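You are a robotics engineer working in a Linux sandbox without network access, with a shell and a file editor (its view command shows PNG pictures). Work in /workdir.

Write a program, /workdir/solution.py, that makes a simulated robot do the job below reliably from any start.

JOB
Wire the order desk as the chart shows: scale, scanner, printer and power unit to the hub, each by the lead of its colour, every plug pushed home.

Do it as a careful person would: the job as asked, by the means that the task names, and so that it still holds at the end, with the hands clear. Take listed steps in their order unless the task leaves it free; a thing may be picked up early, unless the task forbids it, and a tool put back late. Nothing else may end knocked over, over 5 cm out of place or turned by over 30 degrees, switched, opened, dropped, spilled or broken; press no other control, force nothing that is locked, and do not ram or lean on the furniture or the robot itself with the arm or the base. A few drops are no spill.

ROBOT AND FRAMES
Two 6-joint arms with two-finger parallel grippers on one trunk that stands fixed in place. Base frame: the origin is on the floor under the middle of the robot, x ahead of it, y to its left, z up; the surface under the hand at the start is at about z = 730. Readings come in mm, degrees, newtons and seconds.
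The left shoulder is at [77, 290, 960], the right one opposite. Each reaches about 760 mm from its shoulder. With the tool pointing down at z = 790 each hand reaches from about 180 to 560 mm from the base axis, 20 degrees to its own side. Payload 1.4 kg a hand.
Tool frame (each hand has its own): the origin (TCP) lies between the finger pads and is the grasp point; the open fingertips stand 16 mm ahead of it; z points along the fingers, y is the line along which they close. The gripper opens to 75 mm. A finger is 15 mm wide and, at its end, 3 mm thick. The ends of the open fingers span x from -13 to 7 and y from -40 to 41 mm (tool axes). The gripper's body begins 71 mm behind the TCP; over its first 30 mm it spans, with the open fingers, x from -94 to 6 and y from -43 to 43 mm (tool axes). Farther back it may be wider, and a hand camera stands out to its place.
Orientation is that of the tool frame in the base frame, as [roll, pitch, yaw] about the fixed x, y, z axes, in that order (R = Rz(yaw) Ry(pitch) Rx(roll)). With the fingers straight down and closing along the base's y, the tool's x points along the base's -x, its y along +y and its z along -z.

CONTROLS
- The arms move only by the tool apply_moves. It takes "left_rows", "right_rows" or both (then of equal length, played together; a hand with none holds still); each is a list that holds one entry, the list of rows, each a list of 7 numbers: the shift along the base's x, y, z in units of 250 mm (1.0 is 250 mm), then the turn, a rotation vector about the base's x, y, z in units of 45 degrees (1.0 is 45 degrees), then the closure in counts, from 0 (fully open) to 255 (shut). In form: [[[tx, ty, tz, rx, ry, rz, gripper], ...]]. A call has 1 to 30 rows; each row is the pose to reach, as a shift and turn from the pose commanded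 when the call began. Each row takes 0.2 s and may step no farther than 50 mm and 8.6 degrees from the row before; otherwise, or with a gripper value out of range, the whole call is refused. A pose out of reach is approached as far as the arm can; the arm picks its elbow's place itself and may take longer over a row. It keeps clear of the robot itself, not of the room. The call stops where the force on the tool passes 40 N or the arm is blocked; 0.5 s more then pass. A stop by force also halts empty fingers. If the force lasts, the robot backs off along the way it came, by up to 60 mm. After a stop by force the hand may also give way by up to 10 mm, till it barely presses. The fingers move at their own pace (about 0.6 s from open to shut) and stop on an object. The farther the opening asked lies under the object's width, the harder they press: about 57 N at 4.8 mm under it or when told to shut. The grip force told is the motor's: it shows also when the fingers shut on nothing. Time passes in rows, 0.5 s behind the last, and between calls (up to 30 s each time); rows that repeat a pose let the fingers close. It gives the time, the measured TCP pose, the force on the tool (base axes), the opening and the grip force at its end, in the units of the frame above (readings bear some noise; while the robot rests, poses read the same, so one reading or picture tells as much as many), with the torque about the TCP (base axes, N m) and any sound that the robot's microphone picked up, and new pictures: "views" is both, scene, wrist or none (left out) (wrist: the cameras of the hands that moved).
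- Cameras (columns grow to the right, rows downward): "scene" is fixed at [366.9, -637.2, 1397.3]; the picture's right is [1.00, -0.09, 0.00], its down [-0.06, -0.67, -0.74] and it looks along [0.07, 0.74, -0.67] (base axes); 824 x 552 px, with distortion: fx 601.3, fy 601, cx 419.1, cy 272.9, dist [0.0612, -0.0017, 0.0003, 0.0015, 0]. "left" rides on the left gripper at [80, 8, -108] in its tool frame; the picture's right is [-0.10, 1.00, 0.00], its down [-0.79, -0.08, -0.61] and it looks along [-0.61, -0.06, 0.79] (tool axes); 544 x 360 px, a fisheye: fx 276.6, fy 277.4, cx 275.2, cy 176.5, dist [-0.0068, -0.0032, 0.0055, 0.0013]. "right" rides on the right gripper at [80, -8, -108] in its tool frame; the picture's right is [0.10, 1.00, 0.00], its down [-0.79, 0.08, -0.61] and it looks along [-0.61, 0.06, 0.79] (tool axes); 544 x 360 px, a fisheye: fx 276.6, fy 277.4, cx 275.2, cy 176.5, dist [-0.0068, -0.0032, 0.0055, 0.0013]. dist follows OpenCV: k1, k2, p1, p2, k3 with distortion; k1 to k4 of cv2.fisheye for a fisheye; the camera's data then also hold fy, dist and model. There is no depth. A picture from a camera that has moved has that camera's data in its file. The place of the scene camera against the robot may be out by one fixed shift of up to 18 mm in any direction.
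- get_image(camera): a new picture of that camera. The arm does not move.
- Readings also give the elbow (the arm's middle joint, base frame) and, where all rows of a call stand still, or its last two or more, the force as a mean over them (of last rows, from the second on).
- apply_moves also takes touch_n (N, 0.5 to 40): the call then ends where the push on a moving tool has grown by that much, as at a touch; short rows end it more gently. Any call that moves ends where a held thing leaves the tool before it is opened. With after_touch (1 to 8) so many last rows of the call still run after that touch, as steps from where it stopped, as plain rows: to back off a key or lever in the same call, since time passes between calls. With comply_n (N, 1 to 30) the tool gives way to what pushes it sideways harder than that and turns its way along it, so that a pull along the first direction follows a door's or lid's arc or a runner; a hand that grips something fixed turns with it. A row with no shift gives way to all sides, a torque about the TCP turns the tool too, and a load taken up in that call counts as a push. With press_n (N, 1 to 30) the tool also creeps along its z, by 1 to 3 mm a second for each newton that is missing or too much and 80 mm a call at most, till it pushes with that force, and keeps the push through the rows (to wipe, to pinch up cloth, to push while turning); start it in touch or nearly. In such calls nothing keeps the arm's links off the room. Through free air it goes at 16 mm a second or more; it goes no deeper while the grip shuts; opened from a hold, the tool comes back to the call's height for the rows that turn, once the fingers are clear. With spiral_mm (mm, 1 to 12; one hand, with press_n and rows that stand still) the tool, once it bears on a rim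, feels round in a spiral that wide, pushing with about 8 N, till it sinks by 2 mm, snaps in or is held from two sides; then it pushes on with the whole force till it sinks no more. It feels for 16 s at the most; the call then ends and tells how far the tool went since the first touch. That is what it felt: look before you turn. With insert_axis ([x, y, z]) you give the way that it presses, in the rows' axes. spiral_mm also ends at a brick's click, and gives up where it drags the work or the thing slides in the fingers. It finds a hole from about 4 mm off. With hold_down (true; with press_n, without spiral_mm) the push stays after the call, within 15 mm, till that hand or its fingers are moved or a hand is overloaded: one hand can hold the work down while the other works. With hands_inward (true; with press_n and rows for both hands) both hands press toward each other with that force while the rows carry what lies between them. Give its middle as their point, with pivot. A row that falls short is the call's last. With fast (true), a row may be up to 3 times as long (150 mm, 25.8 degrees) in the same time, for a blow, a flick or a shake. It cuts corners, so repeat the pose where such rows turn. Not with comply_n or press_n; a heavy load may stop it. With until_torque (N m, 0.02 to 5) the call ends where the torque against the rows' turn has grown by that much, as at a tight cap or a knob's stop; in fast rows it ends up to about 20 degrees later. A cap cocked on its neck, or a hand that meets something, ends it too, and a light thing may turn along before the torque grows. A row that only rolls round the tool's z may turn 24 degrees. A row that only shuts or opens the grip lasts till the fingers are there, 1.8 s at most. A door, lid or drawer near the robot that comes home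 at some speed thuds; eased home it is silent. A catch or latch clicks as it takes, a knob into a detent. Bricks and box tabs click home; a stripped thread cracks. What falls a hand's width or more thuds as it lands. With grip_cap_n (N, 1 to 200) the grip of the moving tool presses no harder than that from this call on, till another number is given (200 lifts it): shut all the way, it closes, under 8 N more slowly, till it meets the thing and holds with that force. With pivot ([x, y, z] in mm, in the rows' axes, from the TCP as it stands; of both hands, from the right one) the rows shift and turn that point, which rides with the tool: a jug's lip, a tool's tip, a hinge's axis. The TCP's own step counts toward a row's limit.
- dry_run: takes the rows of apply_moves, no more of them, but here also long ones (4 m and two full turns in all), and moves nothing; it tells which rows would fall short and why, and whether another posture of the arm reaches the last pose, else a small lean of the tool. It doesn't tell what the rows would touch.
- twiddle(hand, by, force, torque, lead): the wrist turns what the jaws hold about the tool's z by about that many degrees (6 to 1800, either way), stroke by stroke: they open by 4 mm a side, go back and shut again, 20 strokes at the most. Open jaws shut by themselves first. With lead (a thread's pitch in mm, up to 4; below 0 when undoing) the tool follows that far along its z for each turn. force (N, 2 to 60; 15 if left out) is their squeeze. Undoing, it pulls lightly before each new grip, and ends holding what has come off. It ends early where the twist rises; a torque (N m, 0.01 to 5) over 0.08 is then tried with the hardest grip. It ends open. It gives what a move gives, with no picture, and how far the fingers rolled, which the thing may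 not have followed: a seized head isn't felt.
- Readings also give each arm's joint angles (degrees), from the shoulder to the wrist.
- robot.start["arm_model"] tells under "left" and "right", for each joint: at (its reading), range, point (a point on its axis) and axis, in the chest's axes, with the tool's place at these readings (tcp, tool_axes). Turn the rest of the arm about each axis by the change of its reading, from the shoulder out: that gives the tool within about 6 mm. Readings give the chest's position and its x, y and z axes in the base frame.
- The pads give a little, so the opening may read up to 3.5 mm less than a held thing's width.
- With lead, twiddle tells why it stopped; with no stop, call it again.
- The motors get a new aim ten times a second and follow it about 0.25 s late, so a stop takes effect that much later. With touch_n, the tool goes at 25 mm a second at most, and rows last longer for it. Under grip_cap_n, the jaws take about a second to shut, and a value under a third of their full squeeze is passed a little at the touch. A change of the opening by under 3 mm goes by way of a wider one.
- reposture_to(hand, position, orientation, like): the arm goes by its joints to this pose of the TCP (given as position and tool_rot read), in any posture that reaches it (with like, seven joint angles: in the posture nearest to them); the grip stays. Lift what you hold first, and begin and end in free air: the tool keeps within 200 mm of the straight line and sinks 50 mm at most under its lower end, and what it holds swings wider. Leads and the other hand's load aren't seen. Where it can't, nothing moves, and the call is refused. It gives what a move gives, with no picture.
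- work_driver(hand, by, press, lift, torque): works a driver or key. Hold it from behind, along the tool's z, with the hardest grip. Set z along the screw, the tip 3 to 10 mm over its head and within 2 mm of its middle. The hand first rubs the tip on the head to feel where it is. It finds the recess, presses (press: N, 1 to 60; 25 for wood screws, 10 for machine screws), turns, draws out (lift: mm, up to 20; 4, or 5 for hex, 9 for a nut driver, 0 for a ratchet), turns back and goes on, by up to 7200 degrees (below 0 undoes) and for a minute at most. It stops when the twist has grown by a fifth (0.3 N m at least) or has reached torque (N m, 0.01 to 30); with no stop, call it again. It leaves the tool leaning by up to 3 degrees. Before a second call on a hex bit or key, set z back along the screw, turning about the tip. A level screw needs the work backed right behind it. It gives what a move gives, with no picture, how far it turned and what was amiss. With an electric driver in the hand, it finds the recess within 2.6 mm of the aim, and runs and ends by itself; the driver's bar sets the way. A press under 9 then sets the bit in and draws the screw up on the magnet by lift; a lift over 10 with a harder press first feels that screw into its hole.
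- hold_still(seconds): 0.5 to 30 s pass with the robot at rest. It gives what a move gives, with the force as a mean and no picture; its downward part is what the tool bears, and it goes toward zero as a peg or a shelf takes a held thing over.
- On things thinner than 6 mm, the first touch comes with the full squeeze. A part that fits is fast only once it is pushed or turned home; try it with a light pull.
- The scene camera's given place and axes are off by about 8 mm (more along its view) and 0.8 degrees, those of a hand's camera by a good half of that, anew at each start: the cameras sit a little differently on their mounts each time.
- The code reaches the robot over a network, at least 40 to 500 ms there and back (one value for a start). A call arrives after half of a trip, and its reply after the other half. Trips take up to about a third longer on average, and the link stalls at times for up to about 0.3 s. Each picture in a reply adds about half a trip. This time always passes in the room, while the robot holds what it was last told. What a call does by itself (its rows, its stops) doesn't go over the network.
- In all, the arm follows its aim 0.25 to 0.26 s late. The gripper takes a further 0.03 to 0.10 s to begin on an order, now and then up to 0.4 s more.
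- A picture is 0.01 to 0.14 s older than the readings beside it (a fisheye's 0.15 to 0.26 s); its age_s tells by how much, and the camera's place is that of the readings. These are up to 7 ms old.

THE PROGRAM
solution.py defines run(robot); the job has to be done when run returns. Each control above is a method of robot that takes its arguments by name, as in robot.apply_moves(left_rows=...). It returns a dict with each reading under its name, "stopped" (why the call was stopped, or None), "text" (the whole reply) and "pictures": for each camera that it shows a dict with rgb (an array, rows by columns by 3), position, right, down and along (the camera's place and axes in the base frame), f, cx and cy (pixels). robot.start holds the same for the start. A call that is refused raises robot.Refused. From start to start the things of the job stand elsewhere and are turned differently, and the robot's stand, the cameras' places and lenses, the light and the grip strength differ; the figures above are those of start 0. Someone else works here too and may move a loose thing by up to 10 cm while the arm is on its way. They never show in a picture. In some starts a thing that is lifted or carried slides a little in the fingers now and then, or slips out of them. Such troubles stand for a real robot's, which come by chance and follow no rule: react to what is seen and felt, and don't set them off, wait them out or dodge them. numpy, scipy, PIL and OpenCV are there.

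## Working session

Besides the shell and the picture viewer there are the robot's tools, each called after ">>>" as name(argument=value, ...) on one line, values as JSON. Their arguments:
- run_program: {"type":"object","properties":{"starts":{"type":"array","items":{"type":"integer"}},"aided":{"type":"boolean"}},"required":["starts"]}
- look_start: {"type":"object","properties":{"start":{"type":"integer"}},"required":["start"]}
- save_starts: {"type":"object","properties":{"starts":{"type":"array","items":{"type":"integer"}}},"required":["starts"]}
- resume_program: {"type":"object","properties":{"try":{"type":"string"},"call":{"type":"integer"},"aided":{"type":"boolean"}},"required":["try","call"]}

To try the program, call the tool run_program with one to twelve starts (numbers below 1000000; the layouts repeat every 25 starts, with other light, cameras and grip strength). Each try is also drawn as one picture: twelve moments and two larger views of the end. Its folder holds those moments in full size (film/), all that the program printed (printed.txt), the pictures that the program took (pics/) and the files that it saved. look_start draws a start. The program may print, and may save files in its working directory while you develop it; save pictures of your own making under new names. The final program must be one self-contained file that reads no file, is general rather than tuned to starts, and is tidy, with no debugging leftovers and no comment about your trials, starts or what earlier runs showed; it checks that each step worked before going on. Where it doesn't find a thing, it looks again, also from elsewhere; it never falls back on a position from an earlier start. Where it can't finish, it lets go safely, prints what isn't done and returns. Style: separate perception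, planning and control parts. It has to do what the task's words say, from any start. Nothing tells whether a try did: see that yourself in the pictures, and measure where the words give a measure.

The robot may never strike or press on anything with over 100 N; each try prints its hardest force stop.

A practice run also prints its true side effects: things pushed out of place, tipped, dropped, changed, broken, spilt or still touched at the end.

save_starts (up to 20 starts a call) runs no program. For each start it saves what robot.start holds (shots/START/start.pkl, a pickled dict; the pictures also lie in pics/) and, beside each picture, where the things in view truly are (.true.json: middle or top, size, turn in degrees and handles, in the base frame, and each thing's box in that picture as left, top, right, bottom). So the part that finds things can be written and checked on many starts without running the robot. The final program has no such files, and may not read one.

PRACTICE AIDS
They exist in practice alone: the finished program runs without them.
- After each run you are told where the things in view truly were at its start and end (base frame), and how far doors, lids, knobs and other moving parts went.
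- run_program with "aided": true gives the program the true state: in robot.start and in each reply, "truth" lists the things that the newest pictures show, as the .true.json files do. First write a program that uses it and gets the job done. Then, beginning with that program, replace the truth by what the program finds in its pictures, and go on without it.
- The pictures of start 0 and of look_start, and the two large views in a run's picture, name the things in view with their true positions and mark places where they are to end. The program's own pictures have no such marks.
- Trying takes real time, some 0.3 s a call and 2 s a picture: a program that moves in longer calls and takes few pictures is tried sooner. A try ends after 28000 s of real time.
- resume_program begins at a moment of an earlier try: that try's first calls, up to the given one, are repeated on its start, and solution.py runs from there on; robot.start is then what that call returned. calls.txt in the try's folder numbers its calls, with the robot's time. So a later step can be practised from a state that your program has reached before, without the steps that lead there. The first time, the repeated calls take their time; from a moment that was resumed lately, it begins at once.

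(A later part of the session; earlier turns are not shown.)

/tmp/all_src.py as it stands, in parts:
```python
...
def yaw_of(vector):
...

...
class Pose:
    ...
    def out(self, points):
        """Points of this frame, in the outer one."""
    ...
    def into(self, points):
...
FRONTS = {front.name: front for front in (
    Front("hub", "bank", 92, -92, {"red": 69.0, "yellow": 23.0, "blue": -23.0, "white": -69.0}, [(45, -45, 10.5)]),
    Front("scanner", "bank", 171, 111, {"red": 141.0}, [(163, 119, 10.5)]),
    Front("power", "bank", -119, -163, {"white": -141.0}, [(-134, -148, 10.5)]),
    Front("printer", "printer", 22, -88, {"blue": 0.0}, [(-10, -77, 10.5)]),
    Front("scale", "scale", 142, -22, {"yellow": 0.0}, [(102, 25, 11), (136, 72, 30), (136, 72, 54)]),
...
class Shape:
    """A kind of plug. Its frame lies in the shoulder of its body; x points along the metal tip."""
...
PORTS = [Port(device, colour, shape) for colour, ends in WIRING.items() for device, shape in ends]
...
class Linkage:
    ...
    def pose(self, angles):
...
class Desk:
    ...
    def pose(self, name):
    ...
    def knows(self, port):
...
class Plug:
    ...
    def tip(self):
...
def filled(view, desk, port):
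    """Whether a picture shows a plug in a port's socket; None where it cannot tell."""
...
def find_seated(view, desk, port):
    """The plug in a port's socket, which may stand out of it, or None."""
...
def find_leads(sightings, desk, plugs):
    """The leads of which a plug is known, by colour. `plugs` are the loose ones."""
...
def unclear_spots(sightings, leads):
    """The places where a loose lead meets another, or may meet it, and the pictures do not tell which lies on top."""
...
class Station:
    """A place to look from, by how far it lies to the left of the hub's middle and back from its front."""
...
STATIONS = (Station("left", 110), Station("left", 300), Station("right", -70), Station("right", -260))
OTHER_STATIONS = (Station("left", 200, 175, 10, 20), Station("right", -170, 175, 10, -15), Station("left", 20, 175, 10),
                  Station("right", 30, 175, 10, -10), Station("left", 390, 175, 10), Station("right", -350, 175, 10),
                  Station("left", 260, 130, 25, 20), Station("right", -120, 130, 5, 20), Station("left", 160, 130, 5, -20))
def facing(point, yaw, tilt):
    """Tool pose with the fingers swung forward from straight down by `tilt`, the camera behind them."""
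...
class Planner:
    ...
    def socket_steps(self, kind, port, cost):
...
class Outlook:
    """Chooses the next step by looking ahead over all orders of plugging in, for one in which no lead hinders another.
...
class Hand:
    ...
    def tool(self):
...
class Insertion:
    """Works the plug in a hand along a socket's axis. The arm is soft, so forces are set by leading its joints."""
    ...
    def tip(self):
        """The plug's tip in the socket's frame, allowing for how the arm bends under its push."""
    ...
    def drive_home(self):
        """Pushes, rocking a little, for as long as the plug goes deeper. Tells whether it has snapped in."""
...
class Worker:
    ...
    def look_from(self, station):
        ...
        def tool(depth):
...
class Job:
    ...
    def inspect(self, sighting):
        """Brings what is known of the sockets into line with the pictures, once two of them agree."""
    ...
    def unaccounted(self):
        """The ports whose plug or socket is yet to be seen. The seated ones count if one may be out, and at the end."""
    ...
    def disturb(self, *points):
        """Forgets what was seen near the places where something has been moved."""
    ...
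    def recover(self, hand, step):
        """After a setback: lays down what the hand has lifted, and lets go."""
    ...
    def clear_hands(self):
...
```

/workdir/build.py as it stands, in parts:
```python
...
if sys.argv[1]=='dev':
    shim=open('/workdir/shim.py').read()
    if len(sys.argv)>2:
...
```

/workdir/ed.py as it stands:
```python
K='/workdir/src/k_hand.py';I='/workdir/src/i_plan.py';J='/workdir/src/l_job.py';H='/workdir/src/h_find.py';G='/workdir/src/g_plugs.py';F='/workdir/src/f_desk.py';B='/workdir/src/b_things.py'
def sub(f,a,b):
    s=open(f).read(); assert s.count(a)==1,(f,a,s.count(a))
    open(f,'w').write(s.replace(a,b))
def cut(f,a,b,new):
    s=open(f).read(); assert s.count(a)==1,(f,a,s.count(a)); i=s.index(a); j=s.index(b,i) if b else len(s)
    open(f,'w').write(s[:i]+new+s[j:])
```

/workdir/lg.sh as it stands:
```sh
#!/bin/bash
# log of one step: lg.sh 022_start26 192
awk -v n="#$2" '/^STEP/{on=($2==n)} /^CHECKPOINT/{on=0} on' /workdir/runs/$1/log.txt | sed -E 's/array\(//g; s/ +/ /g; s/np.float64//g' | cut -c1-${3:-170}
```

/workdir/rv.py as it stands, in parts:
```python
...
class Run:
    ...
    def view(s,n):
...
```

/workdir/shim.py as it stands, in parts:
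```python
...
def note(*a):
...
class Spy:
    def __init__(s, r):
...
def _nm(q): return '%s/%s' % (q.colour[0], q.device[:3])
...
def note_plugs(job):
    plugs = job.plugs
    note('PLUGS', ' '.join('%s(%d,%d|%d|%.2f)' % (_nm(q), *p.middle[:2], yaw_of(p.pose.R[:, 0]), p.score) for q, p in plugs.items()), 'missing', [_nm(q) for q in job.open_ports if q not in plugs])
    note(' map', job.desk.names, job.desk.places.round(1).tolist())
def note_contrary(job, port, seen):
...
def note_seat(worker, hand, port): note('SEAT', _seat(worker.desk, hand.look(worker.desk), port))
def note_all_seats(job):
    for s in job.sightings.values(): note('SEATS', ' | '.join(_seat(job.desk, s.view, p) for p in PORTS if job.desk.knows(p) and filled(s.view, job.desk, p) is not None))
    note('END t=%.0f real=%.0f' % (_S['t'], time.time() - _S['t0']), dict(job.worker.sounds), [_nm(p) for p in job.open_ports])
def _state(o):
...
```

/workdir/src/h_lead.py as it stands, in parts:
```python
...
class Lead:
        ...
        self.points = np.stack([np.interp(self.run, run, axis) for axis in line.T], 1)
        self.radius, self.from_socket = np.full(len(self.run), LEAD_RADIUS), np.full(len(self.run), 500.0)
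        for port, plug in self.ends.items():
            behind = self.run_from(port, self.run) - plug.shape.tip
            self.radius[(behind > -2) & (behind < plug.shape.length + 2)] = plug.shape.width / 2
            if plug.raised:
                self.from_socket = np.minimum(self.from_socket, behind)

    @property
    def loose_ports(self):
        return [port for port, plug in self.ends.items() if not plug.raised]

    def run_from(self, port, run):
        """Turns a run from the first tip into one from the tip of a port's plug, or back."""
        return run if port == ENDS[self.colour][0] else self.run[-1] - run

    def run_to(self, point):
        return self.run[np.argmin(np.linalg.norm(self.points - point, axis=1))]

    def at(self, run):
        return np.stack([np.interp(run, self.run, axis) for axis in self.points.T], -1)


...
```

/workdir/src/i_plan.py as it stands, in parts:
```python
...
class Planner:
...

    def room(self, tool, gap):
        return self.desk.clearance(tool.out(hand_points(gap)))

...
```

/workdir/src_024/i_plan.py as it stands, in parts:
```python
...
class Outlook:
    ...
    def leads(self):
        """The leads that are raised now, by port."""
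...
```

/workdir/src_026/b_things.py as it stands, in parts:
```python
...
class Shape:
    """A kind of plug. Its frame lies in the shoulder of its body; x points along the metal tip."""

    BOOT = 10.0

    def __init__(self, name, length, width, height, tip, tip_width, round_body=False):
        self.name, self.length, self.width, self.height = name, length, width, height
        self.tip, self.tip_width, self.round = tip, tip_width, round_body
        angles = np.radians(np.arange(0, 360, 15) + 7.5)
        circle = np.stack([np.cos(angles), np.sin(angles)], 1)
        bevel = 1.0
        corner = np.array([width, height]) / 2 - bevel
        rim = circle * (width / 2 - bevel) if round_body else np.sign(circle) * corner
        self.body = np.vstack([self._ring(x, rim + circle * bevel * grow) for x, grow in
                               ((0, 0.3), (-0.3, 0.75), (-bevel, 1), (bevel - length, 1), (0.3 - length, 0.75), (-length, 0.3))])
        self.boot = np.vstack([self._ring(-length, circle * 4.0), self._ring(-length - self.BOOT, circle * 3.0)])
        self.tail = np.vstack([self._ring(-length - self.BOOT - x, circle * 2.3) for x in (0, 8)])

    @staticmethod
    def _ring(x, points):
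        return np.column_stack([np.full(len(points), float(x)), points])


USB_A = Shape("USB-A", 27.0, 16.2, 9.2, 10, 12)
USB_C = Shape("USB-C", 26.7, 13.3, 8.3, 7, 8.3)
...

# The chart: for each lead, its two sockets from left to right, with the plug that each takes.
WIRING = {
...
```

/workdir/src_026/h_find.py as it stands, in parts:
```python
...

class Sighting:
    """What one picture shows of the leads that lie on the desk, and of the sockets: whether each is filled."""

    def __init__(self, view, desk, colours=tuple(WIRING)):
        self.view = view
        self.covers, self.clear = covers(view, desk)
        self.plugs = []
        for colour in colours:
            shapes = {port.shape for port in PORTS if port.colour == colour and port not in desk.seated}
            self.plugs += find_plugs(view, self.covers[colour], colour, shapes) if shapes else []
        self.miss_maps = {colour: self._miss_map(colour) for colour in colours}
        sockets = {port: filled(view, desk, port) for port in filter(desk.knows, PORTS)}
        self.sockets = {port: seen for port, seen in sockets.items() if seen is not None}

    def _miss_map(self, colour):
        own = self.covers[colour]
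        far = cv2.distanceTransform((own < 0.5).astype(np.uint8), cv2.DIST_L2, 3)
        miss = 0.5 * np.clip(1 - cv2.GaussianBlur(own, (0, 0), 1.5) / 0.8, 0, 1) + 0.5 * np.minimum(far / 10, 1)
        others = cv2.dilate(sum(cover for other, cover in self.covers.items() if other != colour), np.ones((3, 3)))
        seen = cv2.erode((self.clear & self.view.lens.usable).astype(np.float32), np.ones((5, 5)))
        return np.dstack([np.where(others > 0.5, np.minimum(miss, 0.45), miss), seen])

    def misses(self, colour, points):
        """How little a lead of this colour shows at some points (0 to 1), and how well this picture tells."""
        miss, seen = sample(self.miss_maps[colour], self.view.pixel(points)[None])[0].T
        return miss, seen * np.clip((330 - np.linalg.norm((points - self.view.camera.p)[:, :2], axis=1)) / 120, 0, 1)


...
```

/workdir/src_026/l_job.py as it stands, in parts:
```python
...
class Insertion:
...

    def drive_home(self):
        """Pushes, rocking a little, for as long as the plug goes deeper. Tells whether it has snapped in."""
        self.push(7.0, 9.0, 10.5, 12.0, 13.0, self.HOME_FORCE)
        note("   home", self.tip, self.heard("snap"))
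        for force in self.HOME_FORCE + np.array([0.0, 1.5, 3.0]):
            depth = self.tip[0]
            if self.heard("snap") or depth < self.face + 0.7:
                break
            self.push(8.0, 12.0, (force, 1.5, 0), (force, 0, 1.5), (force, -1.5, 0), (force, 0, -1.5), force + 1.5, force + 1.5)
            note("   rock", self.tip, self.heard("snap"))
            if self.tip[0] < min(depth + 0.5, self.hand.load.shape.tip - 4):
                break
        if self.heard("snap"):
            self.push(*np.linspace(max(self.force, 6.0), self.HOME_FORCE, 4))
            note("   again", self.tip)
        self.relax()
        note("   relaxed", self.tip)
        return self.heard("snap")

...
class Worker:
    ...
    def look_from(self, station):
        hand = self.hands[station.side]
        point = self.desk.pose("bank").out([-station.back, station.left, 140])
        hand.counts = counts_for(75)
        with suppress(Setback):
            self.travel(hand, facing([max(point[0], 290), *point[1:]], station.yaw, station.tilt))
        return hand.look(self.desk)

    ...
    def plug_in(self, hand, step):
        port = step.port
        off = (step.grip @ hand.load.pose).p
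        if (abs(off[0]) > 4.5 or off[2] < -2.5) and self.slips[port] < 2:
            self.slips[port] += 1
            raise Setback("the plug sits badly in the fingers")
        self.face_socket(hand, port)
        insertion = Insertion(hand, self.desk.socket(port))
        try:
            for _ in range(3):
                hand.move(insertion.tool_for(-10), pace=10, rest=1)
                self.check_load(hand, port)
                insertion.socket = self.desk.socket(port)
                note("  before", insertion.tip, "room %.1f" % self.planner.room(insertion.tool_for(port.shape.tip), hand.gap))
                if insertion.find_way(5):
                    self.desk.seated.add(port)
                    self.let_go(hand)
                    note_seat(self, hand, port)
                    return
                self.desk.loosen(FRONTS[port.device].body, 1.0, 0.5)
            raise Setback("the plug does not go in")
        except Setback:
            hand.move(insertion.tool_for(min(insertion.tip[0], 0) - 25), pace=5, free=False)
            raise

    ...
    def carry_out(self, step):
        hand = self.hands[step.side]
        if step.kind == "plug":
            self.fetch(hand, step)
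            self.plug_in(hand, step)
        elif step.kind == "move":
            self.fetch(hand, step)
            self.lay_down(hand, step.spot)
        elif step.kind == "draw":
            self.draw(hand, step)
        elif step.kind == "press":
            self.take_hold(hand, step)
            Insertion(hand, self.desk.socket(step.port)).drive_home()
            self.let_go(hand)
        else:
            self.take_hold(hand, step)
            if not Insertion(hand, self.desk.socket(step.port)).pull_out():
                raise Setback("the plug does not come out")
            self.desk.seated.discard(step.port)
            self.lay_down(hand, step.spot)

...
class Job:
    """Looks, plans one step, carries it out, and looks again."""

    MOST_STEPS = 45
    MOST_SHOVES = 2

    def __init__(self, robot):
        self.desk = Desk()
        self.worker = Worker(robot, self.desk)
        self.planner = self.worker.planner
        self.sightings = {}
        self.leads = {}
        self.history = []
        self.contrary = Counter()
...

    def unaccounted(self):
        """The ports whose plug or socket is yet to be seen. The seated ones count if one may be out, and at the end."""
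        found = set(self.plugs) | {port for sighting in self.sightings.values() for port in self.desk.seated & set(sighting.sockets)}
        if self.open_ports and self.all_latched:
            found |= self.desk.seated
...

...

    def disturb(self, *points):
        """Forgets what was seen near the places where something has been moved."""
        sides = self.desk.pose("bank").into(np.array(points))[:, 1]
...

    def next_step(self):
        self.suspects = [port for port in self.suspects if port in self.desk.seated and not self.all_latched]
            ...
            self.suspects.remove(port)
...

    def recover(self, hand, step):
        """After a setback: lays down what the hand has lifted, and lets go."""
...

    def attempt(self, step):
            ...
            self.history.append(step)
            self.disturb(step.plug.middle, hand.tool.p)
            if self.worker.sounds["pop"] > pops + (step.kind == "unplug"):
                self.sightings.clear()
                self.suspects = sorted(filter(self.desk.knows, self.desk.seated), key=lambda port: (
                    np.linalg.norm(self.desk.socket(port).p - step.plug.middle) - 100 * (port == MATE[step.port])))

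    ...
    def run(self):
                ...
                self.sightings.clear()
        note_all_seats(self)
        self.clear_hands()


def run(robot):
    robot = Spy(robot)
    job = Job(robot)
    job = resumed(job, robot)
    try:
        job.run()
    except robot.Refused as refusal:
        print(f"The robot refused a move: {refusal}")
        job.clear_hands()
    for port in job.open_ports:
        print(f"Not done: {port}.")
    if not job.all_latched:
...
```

```bash
cd /workdir; grep -E "^(MEAS|SB)" runs/027_start58/log.txt; ls runs/027_start58/pics | head -50 | tr '\n' ' '; cat rv.py; cat /tmp/show.py
```

```text
MEAS 150 18 41 y/sca [ 1.1 -0.2 -0.4] 0.89
MEAS 115 15 38 y/sca [ 0.6 -0.1 -0.3] 0.96
MEAS 85 25 40 y/sca [ 0.4 -0.1 -0.2] 0.98
MEAS 60 35 49 y/sca [-0.3 -0.1  0.2] 0.88
MEAS 150 18 50 r/sca [ 0.6 -0.6  0.3] 1.00
MEAS 115 15 44 r/sca [ 0.7 -0.5  0.2] 1.00
MEAS 85 25 49 r/sca [-0.3 -0.3  0.8] 0.91
MEAS 150 18 53 r/hub [-0.2 -0.2  0.4] 0.98
MEAS 115 15 52 r/hub [-0.4 -0.2  0.6] 1.00
MEAS 85 25 51 r/hub [-0.5 -0.2  0.7] 0.98
MEAS 150 18 57 y/hub [-2.3  1.   0.1] 0.90
MEAS 115 15 55 y/hub [-2.5  0.8  0.5] 0.83
MEAS 85 25 51 y/hub [-3.1  1.   0.5] 0.88
MEAS 60 35 50 y/hub [-3.3  0.8  0.8] 0.80
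MEAS 70 5 42 y/hub [-2.4  0.9  0.1] 0.96
MEAS 150 18 47 b/hub [-0.6 -0.3  0.2] 1.00
MEAS 115 15 47 b/hub [-1.  -0.3  0.4] 1.00
MEAS 85 25 47 b/hub [-2.  -0.2  1. ] 1.00
MEAS 60 35 49 b/hub [-1.7 -0.2  0.7] 0.98
MEAS 70 5 39 b/hub [-0.6 -0.4  0.3] 1.00
MEAS 150 18 38 w/hub [1.1 0.  0.1] 0.92
MEAS 115 15 34 w/hub [ 1.1 -0.1  0.1] 0.92
MEAS 85 25 38 w/hub [ 0.9 -0.1  0.5] 1.00
MEAS 60 35 53 w/hub [0.9 0.1 0.4] 0.88
MEAS 70 5 35 w/hub [ 1.3 -0.1  0.2] 0.92
MEAS 150 18 28 w/pow [1.3 0.1 0.2] 1.00
MEAS 115 15 31 w/pow [ 1.5 -0.2  0.2] 0.94
MEAS 85 25 33 w/pow [ 1.2 -0.1  0.3] 0.91
MEAS 60 35 39 w/pow [ 1.5 -0.   0.2] 0.94
MEAS 70 5 28 w/pow [ 1.2 -0.1  0.2] 0.94
MEAS 150 18 31 b/pri [ 1.1  0.1 -0.3] 0.98
MEAS 115 15 28 b/pri [ 0.9  0.1 -0.3] 0.98
MEAS 85 25 32 b/pri [ 1.2 -0.1 -0.3] 1.00
MEAS 60 35 37 b/pri [ 0.1 -0.   0.3] 0.96
MEAS 70 5 24 b/pri [ 0.5  0.1 -0.2] 1.00
508_left.json 508_left.png 510_left.json 510_left.png 512_left.json 512_left.png 515_left.json 515_left.png 517_left.json 517_left.png 519_left.json 519_left.png 521_left.json 521_left.png 523_left.json 523_left.png 525_left.json 525_left.png 527_left.json 527_left.png 529_left.json 529_left.png 531_left.json 531_left.png 533_left.json 533_left.png 535_left.json 535_left.png 537_left.json 537_left.png 539_left.json 539_left.png 541_left.json 541_left.png 543_left.json 543_left.png 545_left.json 545_left.png 547_left.json 547_left.png 549_left.json 549_left.png 552_right.json 552_right.png 555_right.json 555_right.png 557_right.json 557_right.png 559_right.json 559_right.png """replay helpers: looks of a run"""
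import glob,pickle,json
_src=''.join(open(f).read() for f in sorted(glob.glob('/workdir/src/*.py')))
open('/tmp/all_src.py','w').write(_src)
exec(compile(_src,'/tmp/all_src.py','exec'))
np.set_printoptions(precision=2,suppress=True,linewidth=200)
from mont import mont
SH={s.name:s for s in(USB_A,USB_C,JACK,BARREL,NETWORK)}
_L={}
class Run:
    def __init__(s,d):
        s.d=d='/workdir/runs/'+d;s.looks=pickle.load(open(d+'/looks.pkl','rb'))
        fs=[f for f in sorted(glob.glob(d+'/pics/*.png'),key=lambda f:int(f.split('/')[-1].split('_')[0])) if '/000_' not in f and 'scene' not in f]
        s.files=dict(zip([l['n'] for l in s.looks],fs));s.by={l['n']:l for l in s.looks}
        if len(fs)!=len(s.looks): print('count mismatch',d,len(fs),len(s.looks))
    def view(s,n):
        l=s.by[n];f=s.files[n];p=json.load(open(f[:-4]+'.json'));p=p.get('camera',p);p['rgb']=cv2.imread(f)[:,:,::-1].copy()
        k=(p['f'],p['cx'],p['cy'])
        if k not in _L:_L[k]=Lens(p)
        cam=Pose(*l['camera']);mount=Pose(*l['mount'])
        v=View(_L[k],p,cam@mount.inv,l['gap']);v.camera=cam;v.mount=mount;v.located=l['located'];v.l=l;v.n=n
        h=hidden_by_hand(v.lens,mount,v.gap).astype(np.uint8)
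        v.load=l['load'] and Plug(l['load'][0],SH[l['load'][1]],Pose(*l['load'][2]),1,0)
        if v.load: draw_plug(h,v,v.load.shape,v.tool@v.load.pose)
        v.hidden=v.covered=h>0
        D=Desk();D.names=list(l['names']);D.places=l['places'].copy();D.covariance=l['cov'].copy();D.seated={PORTS[i] for i in l['seated']};v.desk=D
        return v
TOT={47:USB_A,44:USB_C,52:JACK,48:BARREL,51:NETWORK}
def true_plugs(T):
    R=[]
    for t in T:
        if t['name'].endswith(' plug') and 'size' in t and int(max(t['size'])) in TOT:
            sh=TOT[int(max(t['size']))];H=heading(t['yaw']+90,90-t.get('tilt',90))
            R.append(Plug(t['name'][:-5],sh,Pose(H,np.array(t['centre'])+H[:,0]*(max(t['size'])/2-sh.tip)),1,0))
    return R
def crop(v,centre,half=(34,34),k=5,poses=(),gamma=.75,text=''):
    c=np.round(centre).astype(int);a=c-half
    M=np.array([[k,0,-a[0]*k],[0,k,-a[1]*k]],float)
    im=cv2.warpAffine((255*(np.clip(v.rgb,0,255)/255)**gamma).astype(np.uint8),M,(2*half[0]*k,2*half[1]*k),flags=cv2.INTER_CUBIC)[:,:,::-1].copy()
    for (sh,P),col in zip(poses,((0,255,0),(255,0,255),(255,255,0))):
        for px in outline(v,sh,P)[1]: cv2.circle(im,tuple(np.round((px-a)*k).astype(int)),1,col,-1)
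    im=im[::-1,::-1].copy();cv2.putText(im,text or str(v.n),(4,14),0,.45,(0,255,255),1);return im
def grid(ims,cols,out='/workdir/v/a.png'):
    ims=list(ims)
    while len(ims)%cols: ims.append(np.zeros_like(ims[0]))
    cv2.imwrite(out,np.vstack([np.hstack(ims[i:i+cols]) for i in range(0,len(ims),cols)]))
def map_offset(r):
    """true frame -> map frame, from lying plugs seen at the hover (xy shift and yaw about the bank), using the last map"""
    A=[];B=[]
    for l in r.looks[::3]:
        if l['load'] or not l['located'] or l['gap']<45: continue
        v=r.view(l['n'])
        for p in true_plugs(l['truth']):
            if p.middle[2]>740 or not v.lens.holds(v.pixel(p.middle),25) or np.linalg.norm(p.middle-v.camera.p)>300 or p.colour=='white': continue
            P,s=fit_plug(v,p.colour,p.shape,p.pose,(2,1,2,4,4,.3),(6,3,2))
            if s>.9: A.append(p.middle);B.append(P.out([-p.shape.length/2,0,0]))
        if len(A)>30: break
    A=np.array(A);B=np.array(B);a=A.mean(0);b=B.mean(0);X=A-a;Y=B-b
    th=np.degrees(np.arctan2((X[:,0]*Y[:,1]-X[:,1]*Y[:,0]).sum(),(X[:,:2]*Y[:,:2]).sum()));R=heading(th)
    M=Pose(R,(b-R@a)*[1,1,0]);return M,(M.out(A)-B).std(0)
def held_truth(v,M):
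    P=[p for p in true_plugs(v.l['truth']) if p.colour==v.load.colour and p.shape is v.load.shape]
    return min((M@p.pose for p in P),key=lambda Q:np.linalg.norm(Q.p-v.tool.p),default=None)
import sys
exec(open('/workdir/rv.py').read())
r=Run(sys.argv[1]);ims=[]
for n in sys.argv[2:]:
    n=int(n);n=min(r.by,key=lambda k:abs(k-n))
    im=cv2.imread(r.files[n])[::-1,::-1].copy();cv2.putText(im,str(n),(4,18),0,.6,(0,255,255),2);ims.append(im)
grid(ims,3 if len(ims)>4 else 2)
```

```bash
cd /workdir; cat > /tmp/s3.py <<'E'
import pickle,sys,json,glob,numpy as np
for d in sorted(glob.glob('/workdir/runs/02[26]_start*')):
    L=pickle.load(open(d+'/looks.pkl','rb'));b=L[-1]['places'][0];bx=min((437,487,537),key=lambda x:abs(x-b[0]));by=round(b[1]/50)*50
    seq=[]
    for l in L:
        for t in l['truth']:
            if t['name']=='blue plug' and abs(t['centre'][1]-by+23)<10 and t['centre'][2]>760 and abs(t['centre'][0]-bx+15)<5:
                s=(t['centre'][0]-bx,t['tilt'])
                if not seq or seq[-1][1]!=s: seq.append((l['n'],s))
    import re
    m=re.findall(r'b/hub \[ *([-\d.]+)',''.join(l for l in open(d+'/log.txt') if l.startswith('SEATS')))
    print(d[-11:],seq,m)
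E
python /tmp/s3.py; ./lg.sh 026_start58 435 | tail -22
```

```text
022_start26 [(423, (-15.0, 90))] ['0.4']
022_start27 [] ['0.3']
022_start28 [(225, (-15.0, 91))] ['-0.3']
022_start30 [(73, (-14.0, 90))] ['0.3']
022_start31 [(192, (-15.0, 90))] ['-0.']
022_start32 [(148, (-14.0, 90)), (178, (-15.0, 90))] ['0.4']
022_start33 [(294, (-14.0, 90))] ['0.6']
022_start34 [(282, (-15.0, 90))] ['0.7']
022_start36 [(270, (-14.0, 91))] ['0.2']
022_start37 [(97, (-15.0, 90))] ['-0.']
022_start38 [(172, (-15.0, 91))] ['0.1']
022_start40 [(215, (-15.0, 89)), (229, (-15.0, 90))] ['0.3']
026_start50 [(489, (-15.0, 90))] ['0.5', '0.5', '0.4', '0.3']
026_start51 [(242, (-15.0, 91))] ['0.4', '0.1', '-0.1', '0.6', '-0.3']
026_start57 [(290, (-14.0, 90)), (315, (-15.0, 90))] ['0.5', '0.2', '0.2', '0.2']
026_start58 [(459, (-15.0, 92))] ['-0.9', '-0.6']
026_start62 [(104, (-15.0, 89)), (122, (-15.0, 90))] ['0.3', '0.3', '0.4']
026_start65 [(178, (-15.0, 91))] ['0.6', '0.3']
026_start67 [] ['0.', '0.4', '-0.1']
026_start70 [] ['-0.9', '-1.5', '-1.7', '-0.9']
026_start71 [(272, (-14.0, 90))] ['0.2', '0.5', '0.2']
026_start73 [(253, (-14.0, 90))] []
026_start74 [(163, (-15.0, 89))] ['0.9', '0.9', '0.4', '0.4']
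026_start78 [(259, (-14.0, 90))] ['-0.1', '0.3', '0.2', '0.2']
 look #449 l {'hub': 21, 'scanner': 5, 'power': 9, 'printer': 8} [ 1.29 -0.09 -1.36 -4.02 1.68 0.87]
 load gap 13.9 tight 0.88 [-0. -0.1 -0.3] [0.2 1.9 0.4] moved 0.7 loose 0.83 [-6.9 -0.3 -3.2] [-0.1 3.8 -0.7]
 before [-10.53 1.75 -0.35] room 10.5
 #450 t=695 l 8 [449.6, 26.8, 778.4] F [-1.0, 0.0, 0.3] gap 13.9 
 touch [0. 0.] [-0.04 -0.09 -1.18] promise 0.68
 #451 t=697 l 4 [453.6, 27.1, 780.3] F [-2.6, -1.5, -2.1] gap 13.9 
 try [2.8 0.19 1.27]
 #452 t=698 l 6 [461.7, 28.2, 779.9] F [-8.6, -1.9, -4.1] gap 13.9 
 home [8.69 1.61 1.29] False
 #453 t=701 l 8 [460.3, 27.7, 778.2] F [-1.4, 0.0, 0.7] gap 13.9 ['stopped in row 8 (left hand): the arm was blocked; the commanded pose is now the measured one']
 rock [10.71 0.77 -1.17] False
 #454 t=704 l 9 [468.5, 28.5, 780.2] F [-19.6, 3.8, 1.6] gap 13.9 ['heard: snap']
 rock [14.67 1.88 1.44] True
 #455 t=705 l 4 [467.8, 28.0, 780.4] F [-14.0, -0.9, 0.5] gap 13.9 
 again [14.64 1.24 1.26]
 #456 t=706 l 4 [463.9, 27.0, 778.7] F [0.8, -1.0, -0.7] gap 13.9 
 relaxed [14.27 -0.09 -0.82]
ENTERED left network [-0.04 -0.09 -1.18]
 #457 t=707 l 1 [463.9, 26.7, 778.7] F [0.4, -0.8, -0.1] gap 26.0 
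 #458 t=709 l 5 [445.7, 28.7, 815.1] F [0.2, -0.8, -1.0] gap 26.0 
 look #459 l {'hub': 28, 'scanner': 10, 'power': 8, 'printer': 6} [ 1.12 -0.11 -1.37 -2.28 3.05 1.05]
SEAT b/hub [-2.7 -0.1 0.8] 0.98
```

```bash
cd /workdir; grep -n "tip_width\|\.round\b" src/*.py; cat > /tmp/e2.py <<'E'
from ed import *
sub(B,'''    """A kind of plug. Its frame lies in the shoulder of its body; x points along the metal tip."""
''','''    """A kind of plug. Its frame lies in the shoulder of its body; x points along the metal tip.

    `sunk` is how far the shoulder is past a socket's rim when the plug is home.
    """
''')
sub(B,'def __init__(self, name, length, width, height, tip, tip_width, round_body=False):','def __init__(self, name, length, width, height, tip, sunk=0.0, round_body=False):')
sub(B,'self.tip, self.tip_width, self.round = tip, tip_width, round_body','self.tip, self.sunk = tip, sunk')
cut(B,'USB_A = Shape(','# The chart','''USB_A = Shape("USB-A", 27.0, 16.2, 9.2, 10)
USB_C = Shape("USB-C", 26.7, 13.3, 8.3, 7, 0.6)
JACK = Shape("jack", 28.3, 11.55, 11.55, 14, 0.9, round_body=True)
BARREL = Shape("barrel", 28.5, 11.9, 11.9, 10, 1.2, round_body=True)
NETWORK = Shape("network", 27.0, 14.25, 11.1, 14, 0.3)

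# A piece of bare lead, as the fingers make room for it.
PIECE = Shape("piece", 20.0, 10.0, 4.6, 0)

''')
sub(H,'''class Sighting:
    """What one picture shows of the leads that lie on the desk, and of the sockets: whether each is filled."""
''','''def standing_out(view, desk, port):
    """How far a plug stands out of its socket; None unless a picture shows it well from behind."""
    socket = desk.socket(port)
    plug = find_seated(view, desk, port) if abs(socket.into(view.camera.p)[1]) < 60 else None
    return port.shape.sunk - socket.into(plug.pose.p)[0] if plug is not None and plug.score > 0.65 else None


class Sighting:
    """What one picture shows of the leads that lie on the desk, and of the sockets: whether each is filled, and how deep."""
''')
sub(H,'''        self.sockets = {port: seen for port, seen in sockets.items() if seen is not None}
''','''        self.sockets = {port: seen for port, seen in sockets.items() if seen is not None}
        gaps = {port: standing_out(view, desk, port) for port in desk.seated if sockets.get(port)}
        self.gaps = {port: gap for port, gap in gaps.items() if gap is not None}
''')
sub(I,'''    def room(self, tool, gap):
''','''    def station(self, left, back, tilt, yaw=0.0):
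        bank = self.desk.pose("bank")
        return Station("left" if bank.p[1] / 2 + left > 0 else "right", left, back, tilt, yaw)

    def station_over(self, point):
        """A station from which the camera looks steeply down on a point of the desk."""
        ahead, left, _ = self.desk.pose("bank").into(point)
        return self.station(80 * round(left / 80), max(150, 50 * round((10 - ahead) / 50)), 0)

    def station_behind(self, port):
        """A station from which the camera looks along a port's plug."""
        socket = self.desk.pose("bank").inv @ self.desk.socket(port)
        ahead, left, _ = 10 * np.round(socket.out([-150, 0, 0]) / 10)
        return self.station(left, -ahead, 18, 5 * round(yaw_of(socket.R[:, 0]) / 5))

    def room(self, tool, gap):
''')
sub(J,'facing([max(point[0], 290), *point[1:]], station.yaw, station.tilt)','facing([max(point[0], 260 + 1.7 * station.tilt), *point[1:]], station.yaw, station.tilt)')
sub(J,'''    def drive_home(self):
''','''    def drive_home(self, rocks=3):
''')
sub(J,'self.HOME_FORCE + np.array([0.0, 1.5, 3.0]):','self.HOME_FORCE + 1.5 * np.arange(rocks):')
sub(J,'Insertion(hand, self.desk.socket(step.port)).drive_home()','Insertion(hand, self.desk.socket(step.port)).drive_home(3 if FRONTS[step.port.device].body == "bank" else 1)')
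sub(J,'                    note_seat(self, hand, port)\n','')
cut(J,'    def unaccounted(self):','    def disturb(','''    def to_check(self):
        """The seated plugs that are to be looked at, from left to right: all if one may be out, and at the end."""
        ports = [port for port in filter(self.desk.knows, self.desk.seated)
                 if self.contrary[port] or not self.all_latched or not self.open_ports]
        return sorted(ports, key=lambda port: -self.desk.socket(port).p[1])

    def stations_due(self):
        """The stations near the work that is left, those behind plugs to be checked, and those that may show what is missing."""
        work = [self.desk.pose("bank").into(self.desk.socket(port).p)[1] for port in filter(self.desk.knows, self.open_ports)]
        unchecked = [port for port in self.to_check() if port not in self.gaps or self.contrary[port]]
        plugs = self.plugs
        missing = unchecked + [port for port in PORTS if not self.desk.knows(port) or self.contrary[port]
                               or port in self.open_ports and port not in plugs]
        return ([station for station in STATIONS if any(abs(left - station.left) < 130 for left in work)]
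                + [self.planner.station_behind(port) for port in unchecked]
                + [station for station in STATIONS + OTHER_STATIONS if any(map(station.may_show, missing))])

    def survey(self):
        """Looks round till all plugs are accounted for and it is plain how the leads lie, or no station is left."""
        for looks in range(self.MOST_LOOKS + 1):
            due = [station for station in self.stations_due() if station not in self.sightings]
            if not due or looks == self.MOST_LOOKS:
                sightings = list(self.sightings.values())
                self.leads = find_leads(sightings, self.desk, self.plugs)
                due = [station for station in map(self.planner.station_over, unclear_spots(sightings, self.leads))
                       if station not in self.sightings]
            if not due or looks == self.MOST_LOOKS:
                return
            note("  station", due[0])
            self.sightings[due[0]] = Sighting(self.worker.look_from(due[0]), self.desk)
            self.inspect(self.sightings[due[0]])

''')
sub(J,'''    MOST_SHOVES = 2
''','''    MOST_LOOKS = 24
    MOST_SHOVES = 2
    MOST_PRESSES = 2
    HOME_GAP = 1.2
''')
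sub(J,'''    @property
    def all_latched(self):
''','''    @property
    def gaps(self):
        """How far the seated plugs that were seen well stand out of their sockets."""
        seen = {port: [sighting.gaps[port] for sighting in self.sightings.values() if port in sighting.gaps] for port in self.desk.seated}
        return {port: np.mean(gaps) for port, gaps in seen.items() if gaps}

    @property
    def all_latched(self):
''')
cut(J,'    def next_step(self):','    def recover(','''    def to_press(self):
        """The seated plugs that are seen to stand out, the worst first; then, if one was heard to come loose, the suspects."""
        gaps, presses = self.gaps, Counter(step.port for step in self.history if step.kind == "press")
        ports = sorted((port for port in self.to_check() if gaps.get(port, 0) > self.HOME_GAP), key=gaps.get, reverse=True)
        ports += [port for port in self.suspects if port in self.to_check() and not self.all_latched]
        return [port for port in ports if presses[port] < self.MOST_PRESSES]

    def next_step(self):
        for port in self.to_press():
            self.suspects = [suspect for suspect in self.suspects if suspect != port]
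            return min(self.planner.socket_steps("press", port, 0.0), key=lambda step: step.cost)
        return Outlook(self.planner, self.history).next_step(tuple(self.leads.values()))

''')
sub(J,'''            self.disturb(step.plug.middle, hand.tool.p)
''','''            self.disturb(step.plug.middle, hand.tool.p)
            if step.kind == "plug" and not self.open_ports:
                self.sightings.clear()
''')
cut(J,'''    for port in job.open_ports:
        print(f"Not done''',None,'''    job.report()
''')
sub(J,'''        note_all_seats(self)
        self.clear_hands()
''','''        note_all_seats(self)
        self.clear_hands()

    def report(self):
        gaps = self.gaps
        faults = [f"Not done: {port}." for port in self.open_ports]
        faults += [f"Not sure that it is home: {port}." for port in self.to_check() if gaps.get(port, np.inf) > self.HOME_GAP]
        if not faults and not self.all_latched:
            faults.append("All eight plugs look home, but not each was heard to snap in.")
        print("\\n".join(faults) or "All eight plugs are home.")
''')
S='/workdir/shim.py'
cut(S,"    for s in job.sightings.values(): note('SEATS'","    note('END t=","    note('GAPS', ' '.join('%s %.1f' % (_nm(p), g) for p, g in job.gaps.items()))\n")
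sub(S,"    note(' map',","    note(' dips', [(L.colour[0], c[0], int(run), round(ch, 2)) for L in job.leads.values() for c, run, ch in L.dips if L.colour < c], 'gaps', ' '.join('%s %.1f' % (_nm(p), g) for p, g in job.gaps.items()))\n    note(' map',")
E
PYTHONPATH=/workdir python /tmp/e2.py; grep -n "\.round\b" src/*.py | grep -v np.round; python build.py dev runs/026_start58/ck_459.pkl
```

```text
src/b_things.py:66:    def __init__(self, name, length, width, height, tip, tip_width, round_body=False):
src/b_things.py:68:        self.tip, self.tip_width, self.round = tip, tip_width, round_body
src/d_fronts.py:48:    sizes = np.maximum(np.round(0.5 * (np.abs(corners - expected[:, None]).max(1)
src/d_fronts.py:53:        low, high = np.round(pixel).astype(int) - half, np.round(pixel).astype(int) + half + 1
src/e_hand.py:8:    hull = cv2.convexHull(np.round(pixels * 16).astype(np.int32))
src/e_hand.py:49:            x, y = np.round(pixel).astype(int)
src/h_lead.py:91:        cells = np.round(np.column_stack([points / 3, yaw / 0.2]))[order] @ [1e9, 1e6, 1e3, 1]
src/h_lead.py:119:    corner = np.round(pixels[len(pixels) // 2]).astype(int) - half
src/h_lead.py:125:    inside = np.round(pixels - corner).astype(int)
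2660 lines
```

>>> resume_program(try="026_start58", call=459, aided=true)

```text
start 58: the program ran to its end; ended at 798 s after 66 calls; force stops 0; side effects: none; picture: runs/028_start58/film.png
truly, at the start (base frame, mm): red lead middle [295.0, 66.0, 733.0]; red plug middle [355.0, 141.0, 736.0], turned -61.0 degrees; red plug middle [388.0, 77.0, 735.0], turned -60.0 degrees; yellow lead middle [313.0, 287.0, 732.0]; yellow plug middle [402.0, 384.0, 734.0], turned -85.0 degrees; yellow plug middle [419.0, 209.0, 735.0], turned -85.0 degrees; blue lead middle [277.0, -255.0, 732.0]; blue plug middle [407.0, -283.0, 736.0], turned -61.0 degrees; blue plug middle [321.0, -129.0, 736.0], turned -61.0 degrees; white lead middle [335.0, -66.0, 733.0]; white plug middle [426.0, -87.0, 736.0], turned -80.0 degrees; white plug middle [414.0, -16.0, 736.0], turned -80.0 degrees; slip printer middle [587.0, -212.0, 794.0], turned -88.0 degrees; postal scale middle [566.0, 339.0, 768.0], turned -88.0 degrees
truly, at the end (base frame, mm): red lead middle [386.0, 155.0, 752.0]; red plug middle [473.0, 191.0, 770.0], turned -90.0 degrees; red plug middle [470.0, 119.0, 770.0], turned -90.0 degrees; yellow lead middle [392.0, 179.0, 756.0]; yellow plug middle [462.0, 272.0, 770.0], turned -88.0 degrees; yellow plug middle [470.0, 73.0, 770.0], turned -90.0 degrees; blue lead middle [384.0, -75.0, 749.0]; blue plug middle [483.0, -172.0, 770.0], turned -88.0 degrees; blue plug middle [472.0, 27.0, 770.0], turned -90.0 degrees; white lead middle [385.0, -54.0, 758.0]; white plug middle [471.0, -91.0, 770.0], turned -90.0 degrees; white plug middle [471.0, -19.0, 770.0], turned -90.0 degrees; postal scale middle [566.0, 339.0, 768.0], turned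 -88.0 degrees; slip printer middle [587.0, -212.0, 794.0], turned -88.0 degrees
0 setbacks; All eight plugs are home.
```

```bash
cd /workdir; grep -vE "^    #|^   look|^ map" runs/028_start58/log.txt | cut -c1-200; ./lg.sh 026_start73 259 | grep -v "^ #" | head -70
```

```text
CHECKPOINT 459
  station Station(side='left', left=np.float64(220.0), back=np.float64(160.0), tilt=18, yaw=0)
  station Station(side='left', left=np.float64(140.0), back=np.float64(150.0), tilt=18, yaw=0)
  station Station(side='left', left=np.float64(70.0), back=np.float64(150.0), tilt=18, yaw=0)
  station Station(side='left', left=np.float64(-20.0), back=np.float64(150.0), tilt=18, yaw=0)
  station Station(side='right', left=np.float64(-140.0), back=np.float64(150.0), tilt=18, yaw=0)
  station Station(side='right', left=np.float64(-230.0), back=np.float64(140.0), tilt=18, yaw=5)
PLUGS  missing []
 dips [('r', 'y', 160, 1.0), ('r', 'y', 274, 1.0), ('b', 'w', 177, 1.0), ('b', 'w', 235, 1.0)] gaps r/sca 0.3 y/hub 2.1 b/pri -0.8 r/hub 0.4 w/hub 0.6 w/pow -0.2 y/sca 0.0 b/hub 1.3
STEP #472 t=724 real=29 press y/hub left tilt 42  cost 0.0 [471.  74. 770.] yaw -0   
  taken gap 15.8 share 0.73 vs plan [-0.5 -0.3 -0.3] [ 0.2 -1.  -0.3] vs guess [-0.8 -0.3 -0.3] [ 0.2 -0.7 -0.3]
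   home [9.15 0.61 3.37] False
   rock [9.21 0.74 3.04] False
   rock [9.12 0.11 0.57] False
   rock [9.12 0.12 0.57] False
   relaxed [9.12 0.12 0.57]
CHECKPOINT 485
  station Station(side='left', left=np.float64(220.0), back=np.float64(160.0), tilt=18, yaw=0)
  station Station(side='left', left=np.float64(140.0), back=np.float64(150.0), tilt=18, yaw=0)
  station Station(side='left', left=np.float64(70.0), back=np.float64(150.0), tilt=18, yaw=0)
  station Station(side='left', left=np.float64(-20.0), back=np.float64(150.0), tilt=18, yaw=0)
  station Station(side='right', left=np.float64(-140.0), back=np.float64(150.0), tilt=18, yaw=0)
  station Station(side='right', left=np.float64(-230.0), back=np.float64(140.0), tilt=18, yaw=5)
PLUGS  missing []
 dips [('r', 'y', 164, 1.0), ('r', 'y', 275, 1.0), ('b', 'w', 175, 1.0), ('b', 'w', 234, 1.0)] gaps r/sca 0.2 y/hub -0.0 b/pri -0.7 r/hub 0.4 w/hub 0.7 w/pow -0.2 y/sca -0.1 b/hub 1.3
STEP #498 t=761 real=93 press b/hub left tilt 42  cost 0.0 [471.  28. 770.] yaw -0   
  taken gap 13.9 share 0.80 vs plan [ 0.3 -0.2 -1.2] [ 0.3  0.1 -0.3] vs guess [-0.  -0.2 -0.7] [ 0.3 -0.2 -0.3]
   home [9.51 1.48 4.12] False
   rock [9.45 1.64 4.08] False
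   relaxed [ 8.63 -0.03  1.5 ]
CHECKPOINT 510
  station Station(side='left', left=np.float64(220.0), back=np.float64(160.0), tilt=18, yaw=0)
  station Station(side='left', left=np.float64(140.0), back=np.float64(150.0), tilt=18, yaw=0)
  station Station(side='left', left=np.float64(70.0), back=np.float64(150.0), tilt=18, yaw=0)
  station Station(side='left', left=np.float64(-20.0), back=np.float64(150.0), tilt=18, yaw=0)
  station Station(side='right', left=np.float64(-140.0), back=np.float64(150.0), tilt=18, yaw=0)
  station Station(side='right', left=np.float64(-230.0), back=np.float64(140.0), tilt=18, yaw=5)
PLUGS  missing []
 dips [('r', 'y', 167, 1.0), ('r', 'y', 274, 1.0), ('b', 'w', 185, 1.0), ('b', 'w', 239, 1.0)] gaps r/sca -0.1 y/hub -0.0 b/pri -0.8 r/hub 0.5 w/hub 0.7 w/pow 0.7 y/sca -0.4 b/hub 0.2
 options rest 0.0 [] 
GAPS r/sca -0.1 y/hub -0.0 b/pri -0.8 r/hub 0.5 w/hub 0.7 w/pow 0.7 y/sca -0.4 b/hub 0.2
END t=794 real=151 {'snap': 8, 'pop': 0} []
STEP #259 t=413 real=931 plug y/sca left tilt 42 cost 0.3 [413. 398. 735.] yaw 2 
 look #262 l {'hub': 14, 'scanner': 13, 'scale': 19} [ 1.5 -0.14 -1.48 -7.58 3.06 0.69]
 sight (0.93, [-0.3 , -0.13, 0.1 ]), 'yaw 2.3 pitch -0.3 roll 1.7')
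 look #265 l {'hub': 13, 'scanner': 12, 'scale': 14} [ 1.4 -0.25 -1.38 -7.71 4.19 0.79]
 closer (0.96, [-0.32, 0.16, 0. ]))
 down [-0.39 0.32 0.88] pitch -0.2
 look #268 l {'hub': 11, 'scanner': 13, 'scale': 15} [ 1.52 -0.1 -1.24 -7.54 4.05 1.25]
 taken gap 12.9 share 0.81 vs plan [-1.5 -0.5 -1. ] [ 0.1 0.5 -0.4] vs guess [ 0.5 -0.5 0.9] [ 0.1 -0. -0.4]
 look #271 l {'hub': 33, 'scanner': 13, 'scale': 14} [ 1.72 0.23 -1.59 -6.5 5.67 0.89]
 load gap 12.6 tight 0.94 [-0. 0. -0.3] [0. 0.6 0.1] moved 0.1 loose 0.73 [-0.8 0.4 -4.4] [0.4 8.5 1.6]
 look #273 l {'hub': 27, 'scanner': 13, 'scale': 14} [ 1.84 0.27 -1.62 -7. 3.98 0.89]
 load gap 12.6 tight 0.72 [-0. -0.2 -0.2] [ 0.2 0.1 -0. ] moved 0.2 loose 0.69 [-5.4 -0.2 -3.5] [-0.1 8.2 -0.3]
 before [-10.13 -1.88 -0.36] room 7.7
 touch [0. 0.] [-0.52 1.68 -1.05] promise 0.27
 try [-0.14 1.25 -0.99]
 touch [-0.2 0. ] [-0.53 0.79 -1. ] promise 0.47
 try [-0.23 1.71 -0.05]
 touch [-0.2 0.4] [-0.23 0.26 1.61] promise 0.60
 try [0.09 0.83 1.51]
 touch [-0.4 0. ] [-1.01 -0.83 0.41] promise 0.90
 try [-0.08 -0.01 1.74]
 touch [-0.6 -0.8] [ 0.17 -0.37 0.21] promise 0.84
 try [0.52 0.24 1.5 ]
 look #286 l {'hub': 27, 'scanner': 13, 'scale': 17} [ 1.82 0.33 -1.47 -6.95 5.51 0.89]
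 load gap 12.6 tight 0.83 [0. 0. 0.2] [-0.1 -0. 0.2] moved 0.2 loose 0.79 [-2.7 -0.1 -4.1] [ 0.2 5. -0.3]
 before [-9.73 2.05 1.36] room 7.2
 touch [-0.6 -1.4] [-0.25 -0.83 -4.56] promise 0.05
 try [-0.34 -0.32 -3.52]
 touch [-0.6 -1.4] [-0.31 -0.72 -2.1 ] promise 0.81
 try [-0.1 -0.74 -1.16]
 touch [1.2 0.6] [-1.11 0.1 0.65] promise 0.71
 try [ 0.78 -0.01 1.69]
 touch [-1.2 -0.8] [-0.24 -1.43 -2.15] promise 0.46
 try [-0.1 -1.6 -1.51]
 touch [1.4 0.6] [-0.99 1.1 0.7 ] promise 0.95
 try [0.82 1.34 1.74]
 look #299 l {'hub': 26, 'scanner': 13, 'scale': 13} [ 1.74 0.24 -1.47 -6.93 5.81 0.51]
 load gap 12.6 tight 0.67 [-0.1 0.2 0.5] [-0.1 -3.6 0.7] moved 1.2 loose 0.79 [-2.4 -0.1 -4.1] [ 0.1 7.1 -0.4]
 before [-9.49 0.7 0.56] room 5.5
 touch [-1. -0.8] [-0.52 -1.24 -3.95] promise 0.08
 try [-0.04 -0.43 -3.12]
 touch [-1.2 -0.6] [-0.29 -0.71 -0.55] promise 0.94
 try [ 0.19 -0.75 0.48]
 touch [-1.2 1.8] [-0.4 -0.86 1.16] promise 0.77
 try [-0.05 -0.28 1.63]
 touch [ 0.6 -2.2] [-0.23 -0.36 -1.2 ] promise 0.68
 try [-0.06 -0.03 -0.32]
 touch [-2.2 0. ] [-0.2 -1.27 -0.8 ] promise 0.57
 try [ 0.08 -0.89 0.38]
SETBACK the plug does not go in
 look #313 l {'hub': 33, 'scanner': 13, 'scale': 8} [ 1.53 0.13 -1.72 -6.35 3.54 1.26]
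```

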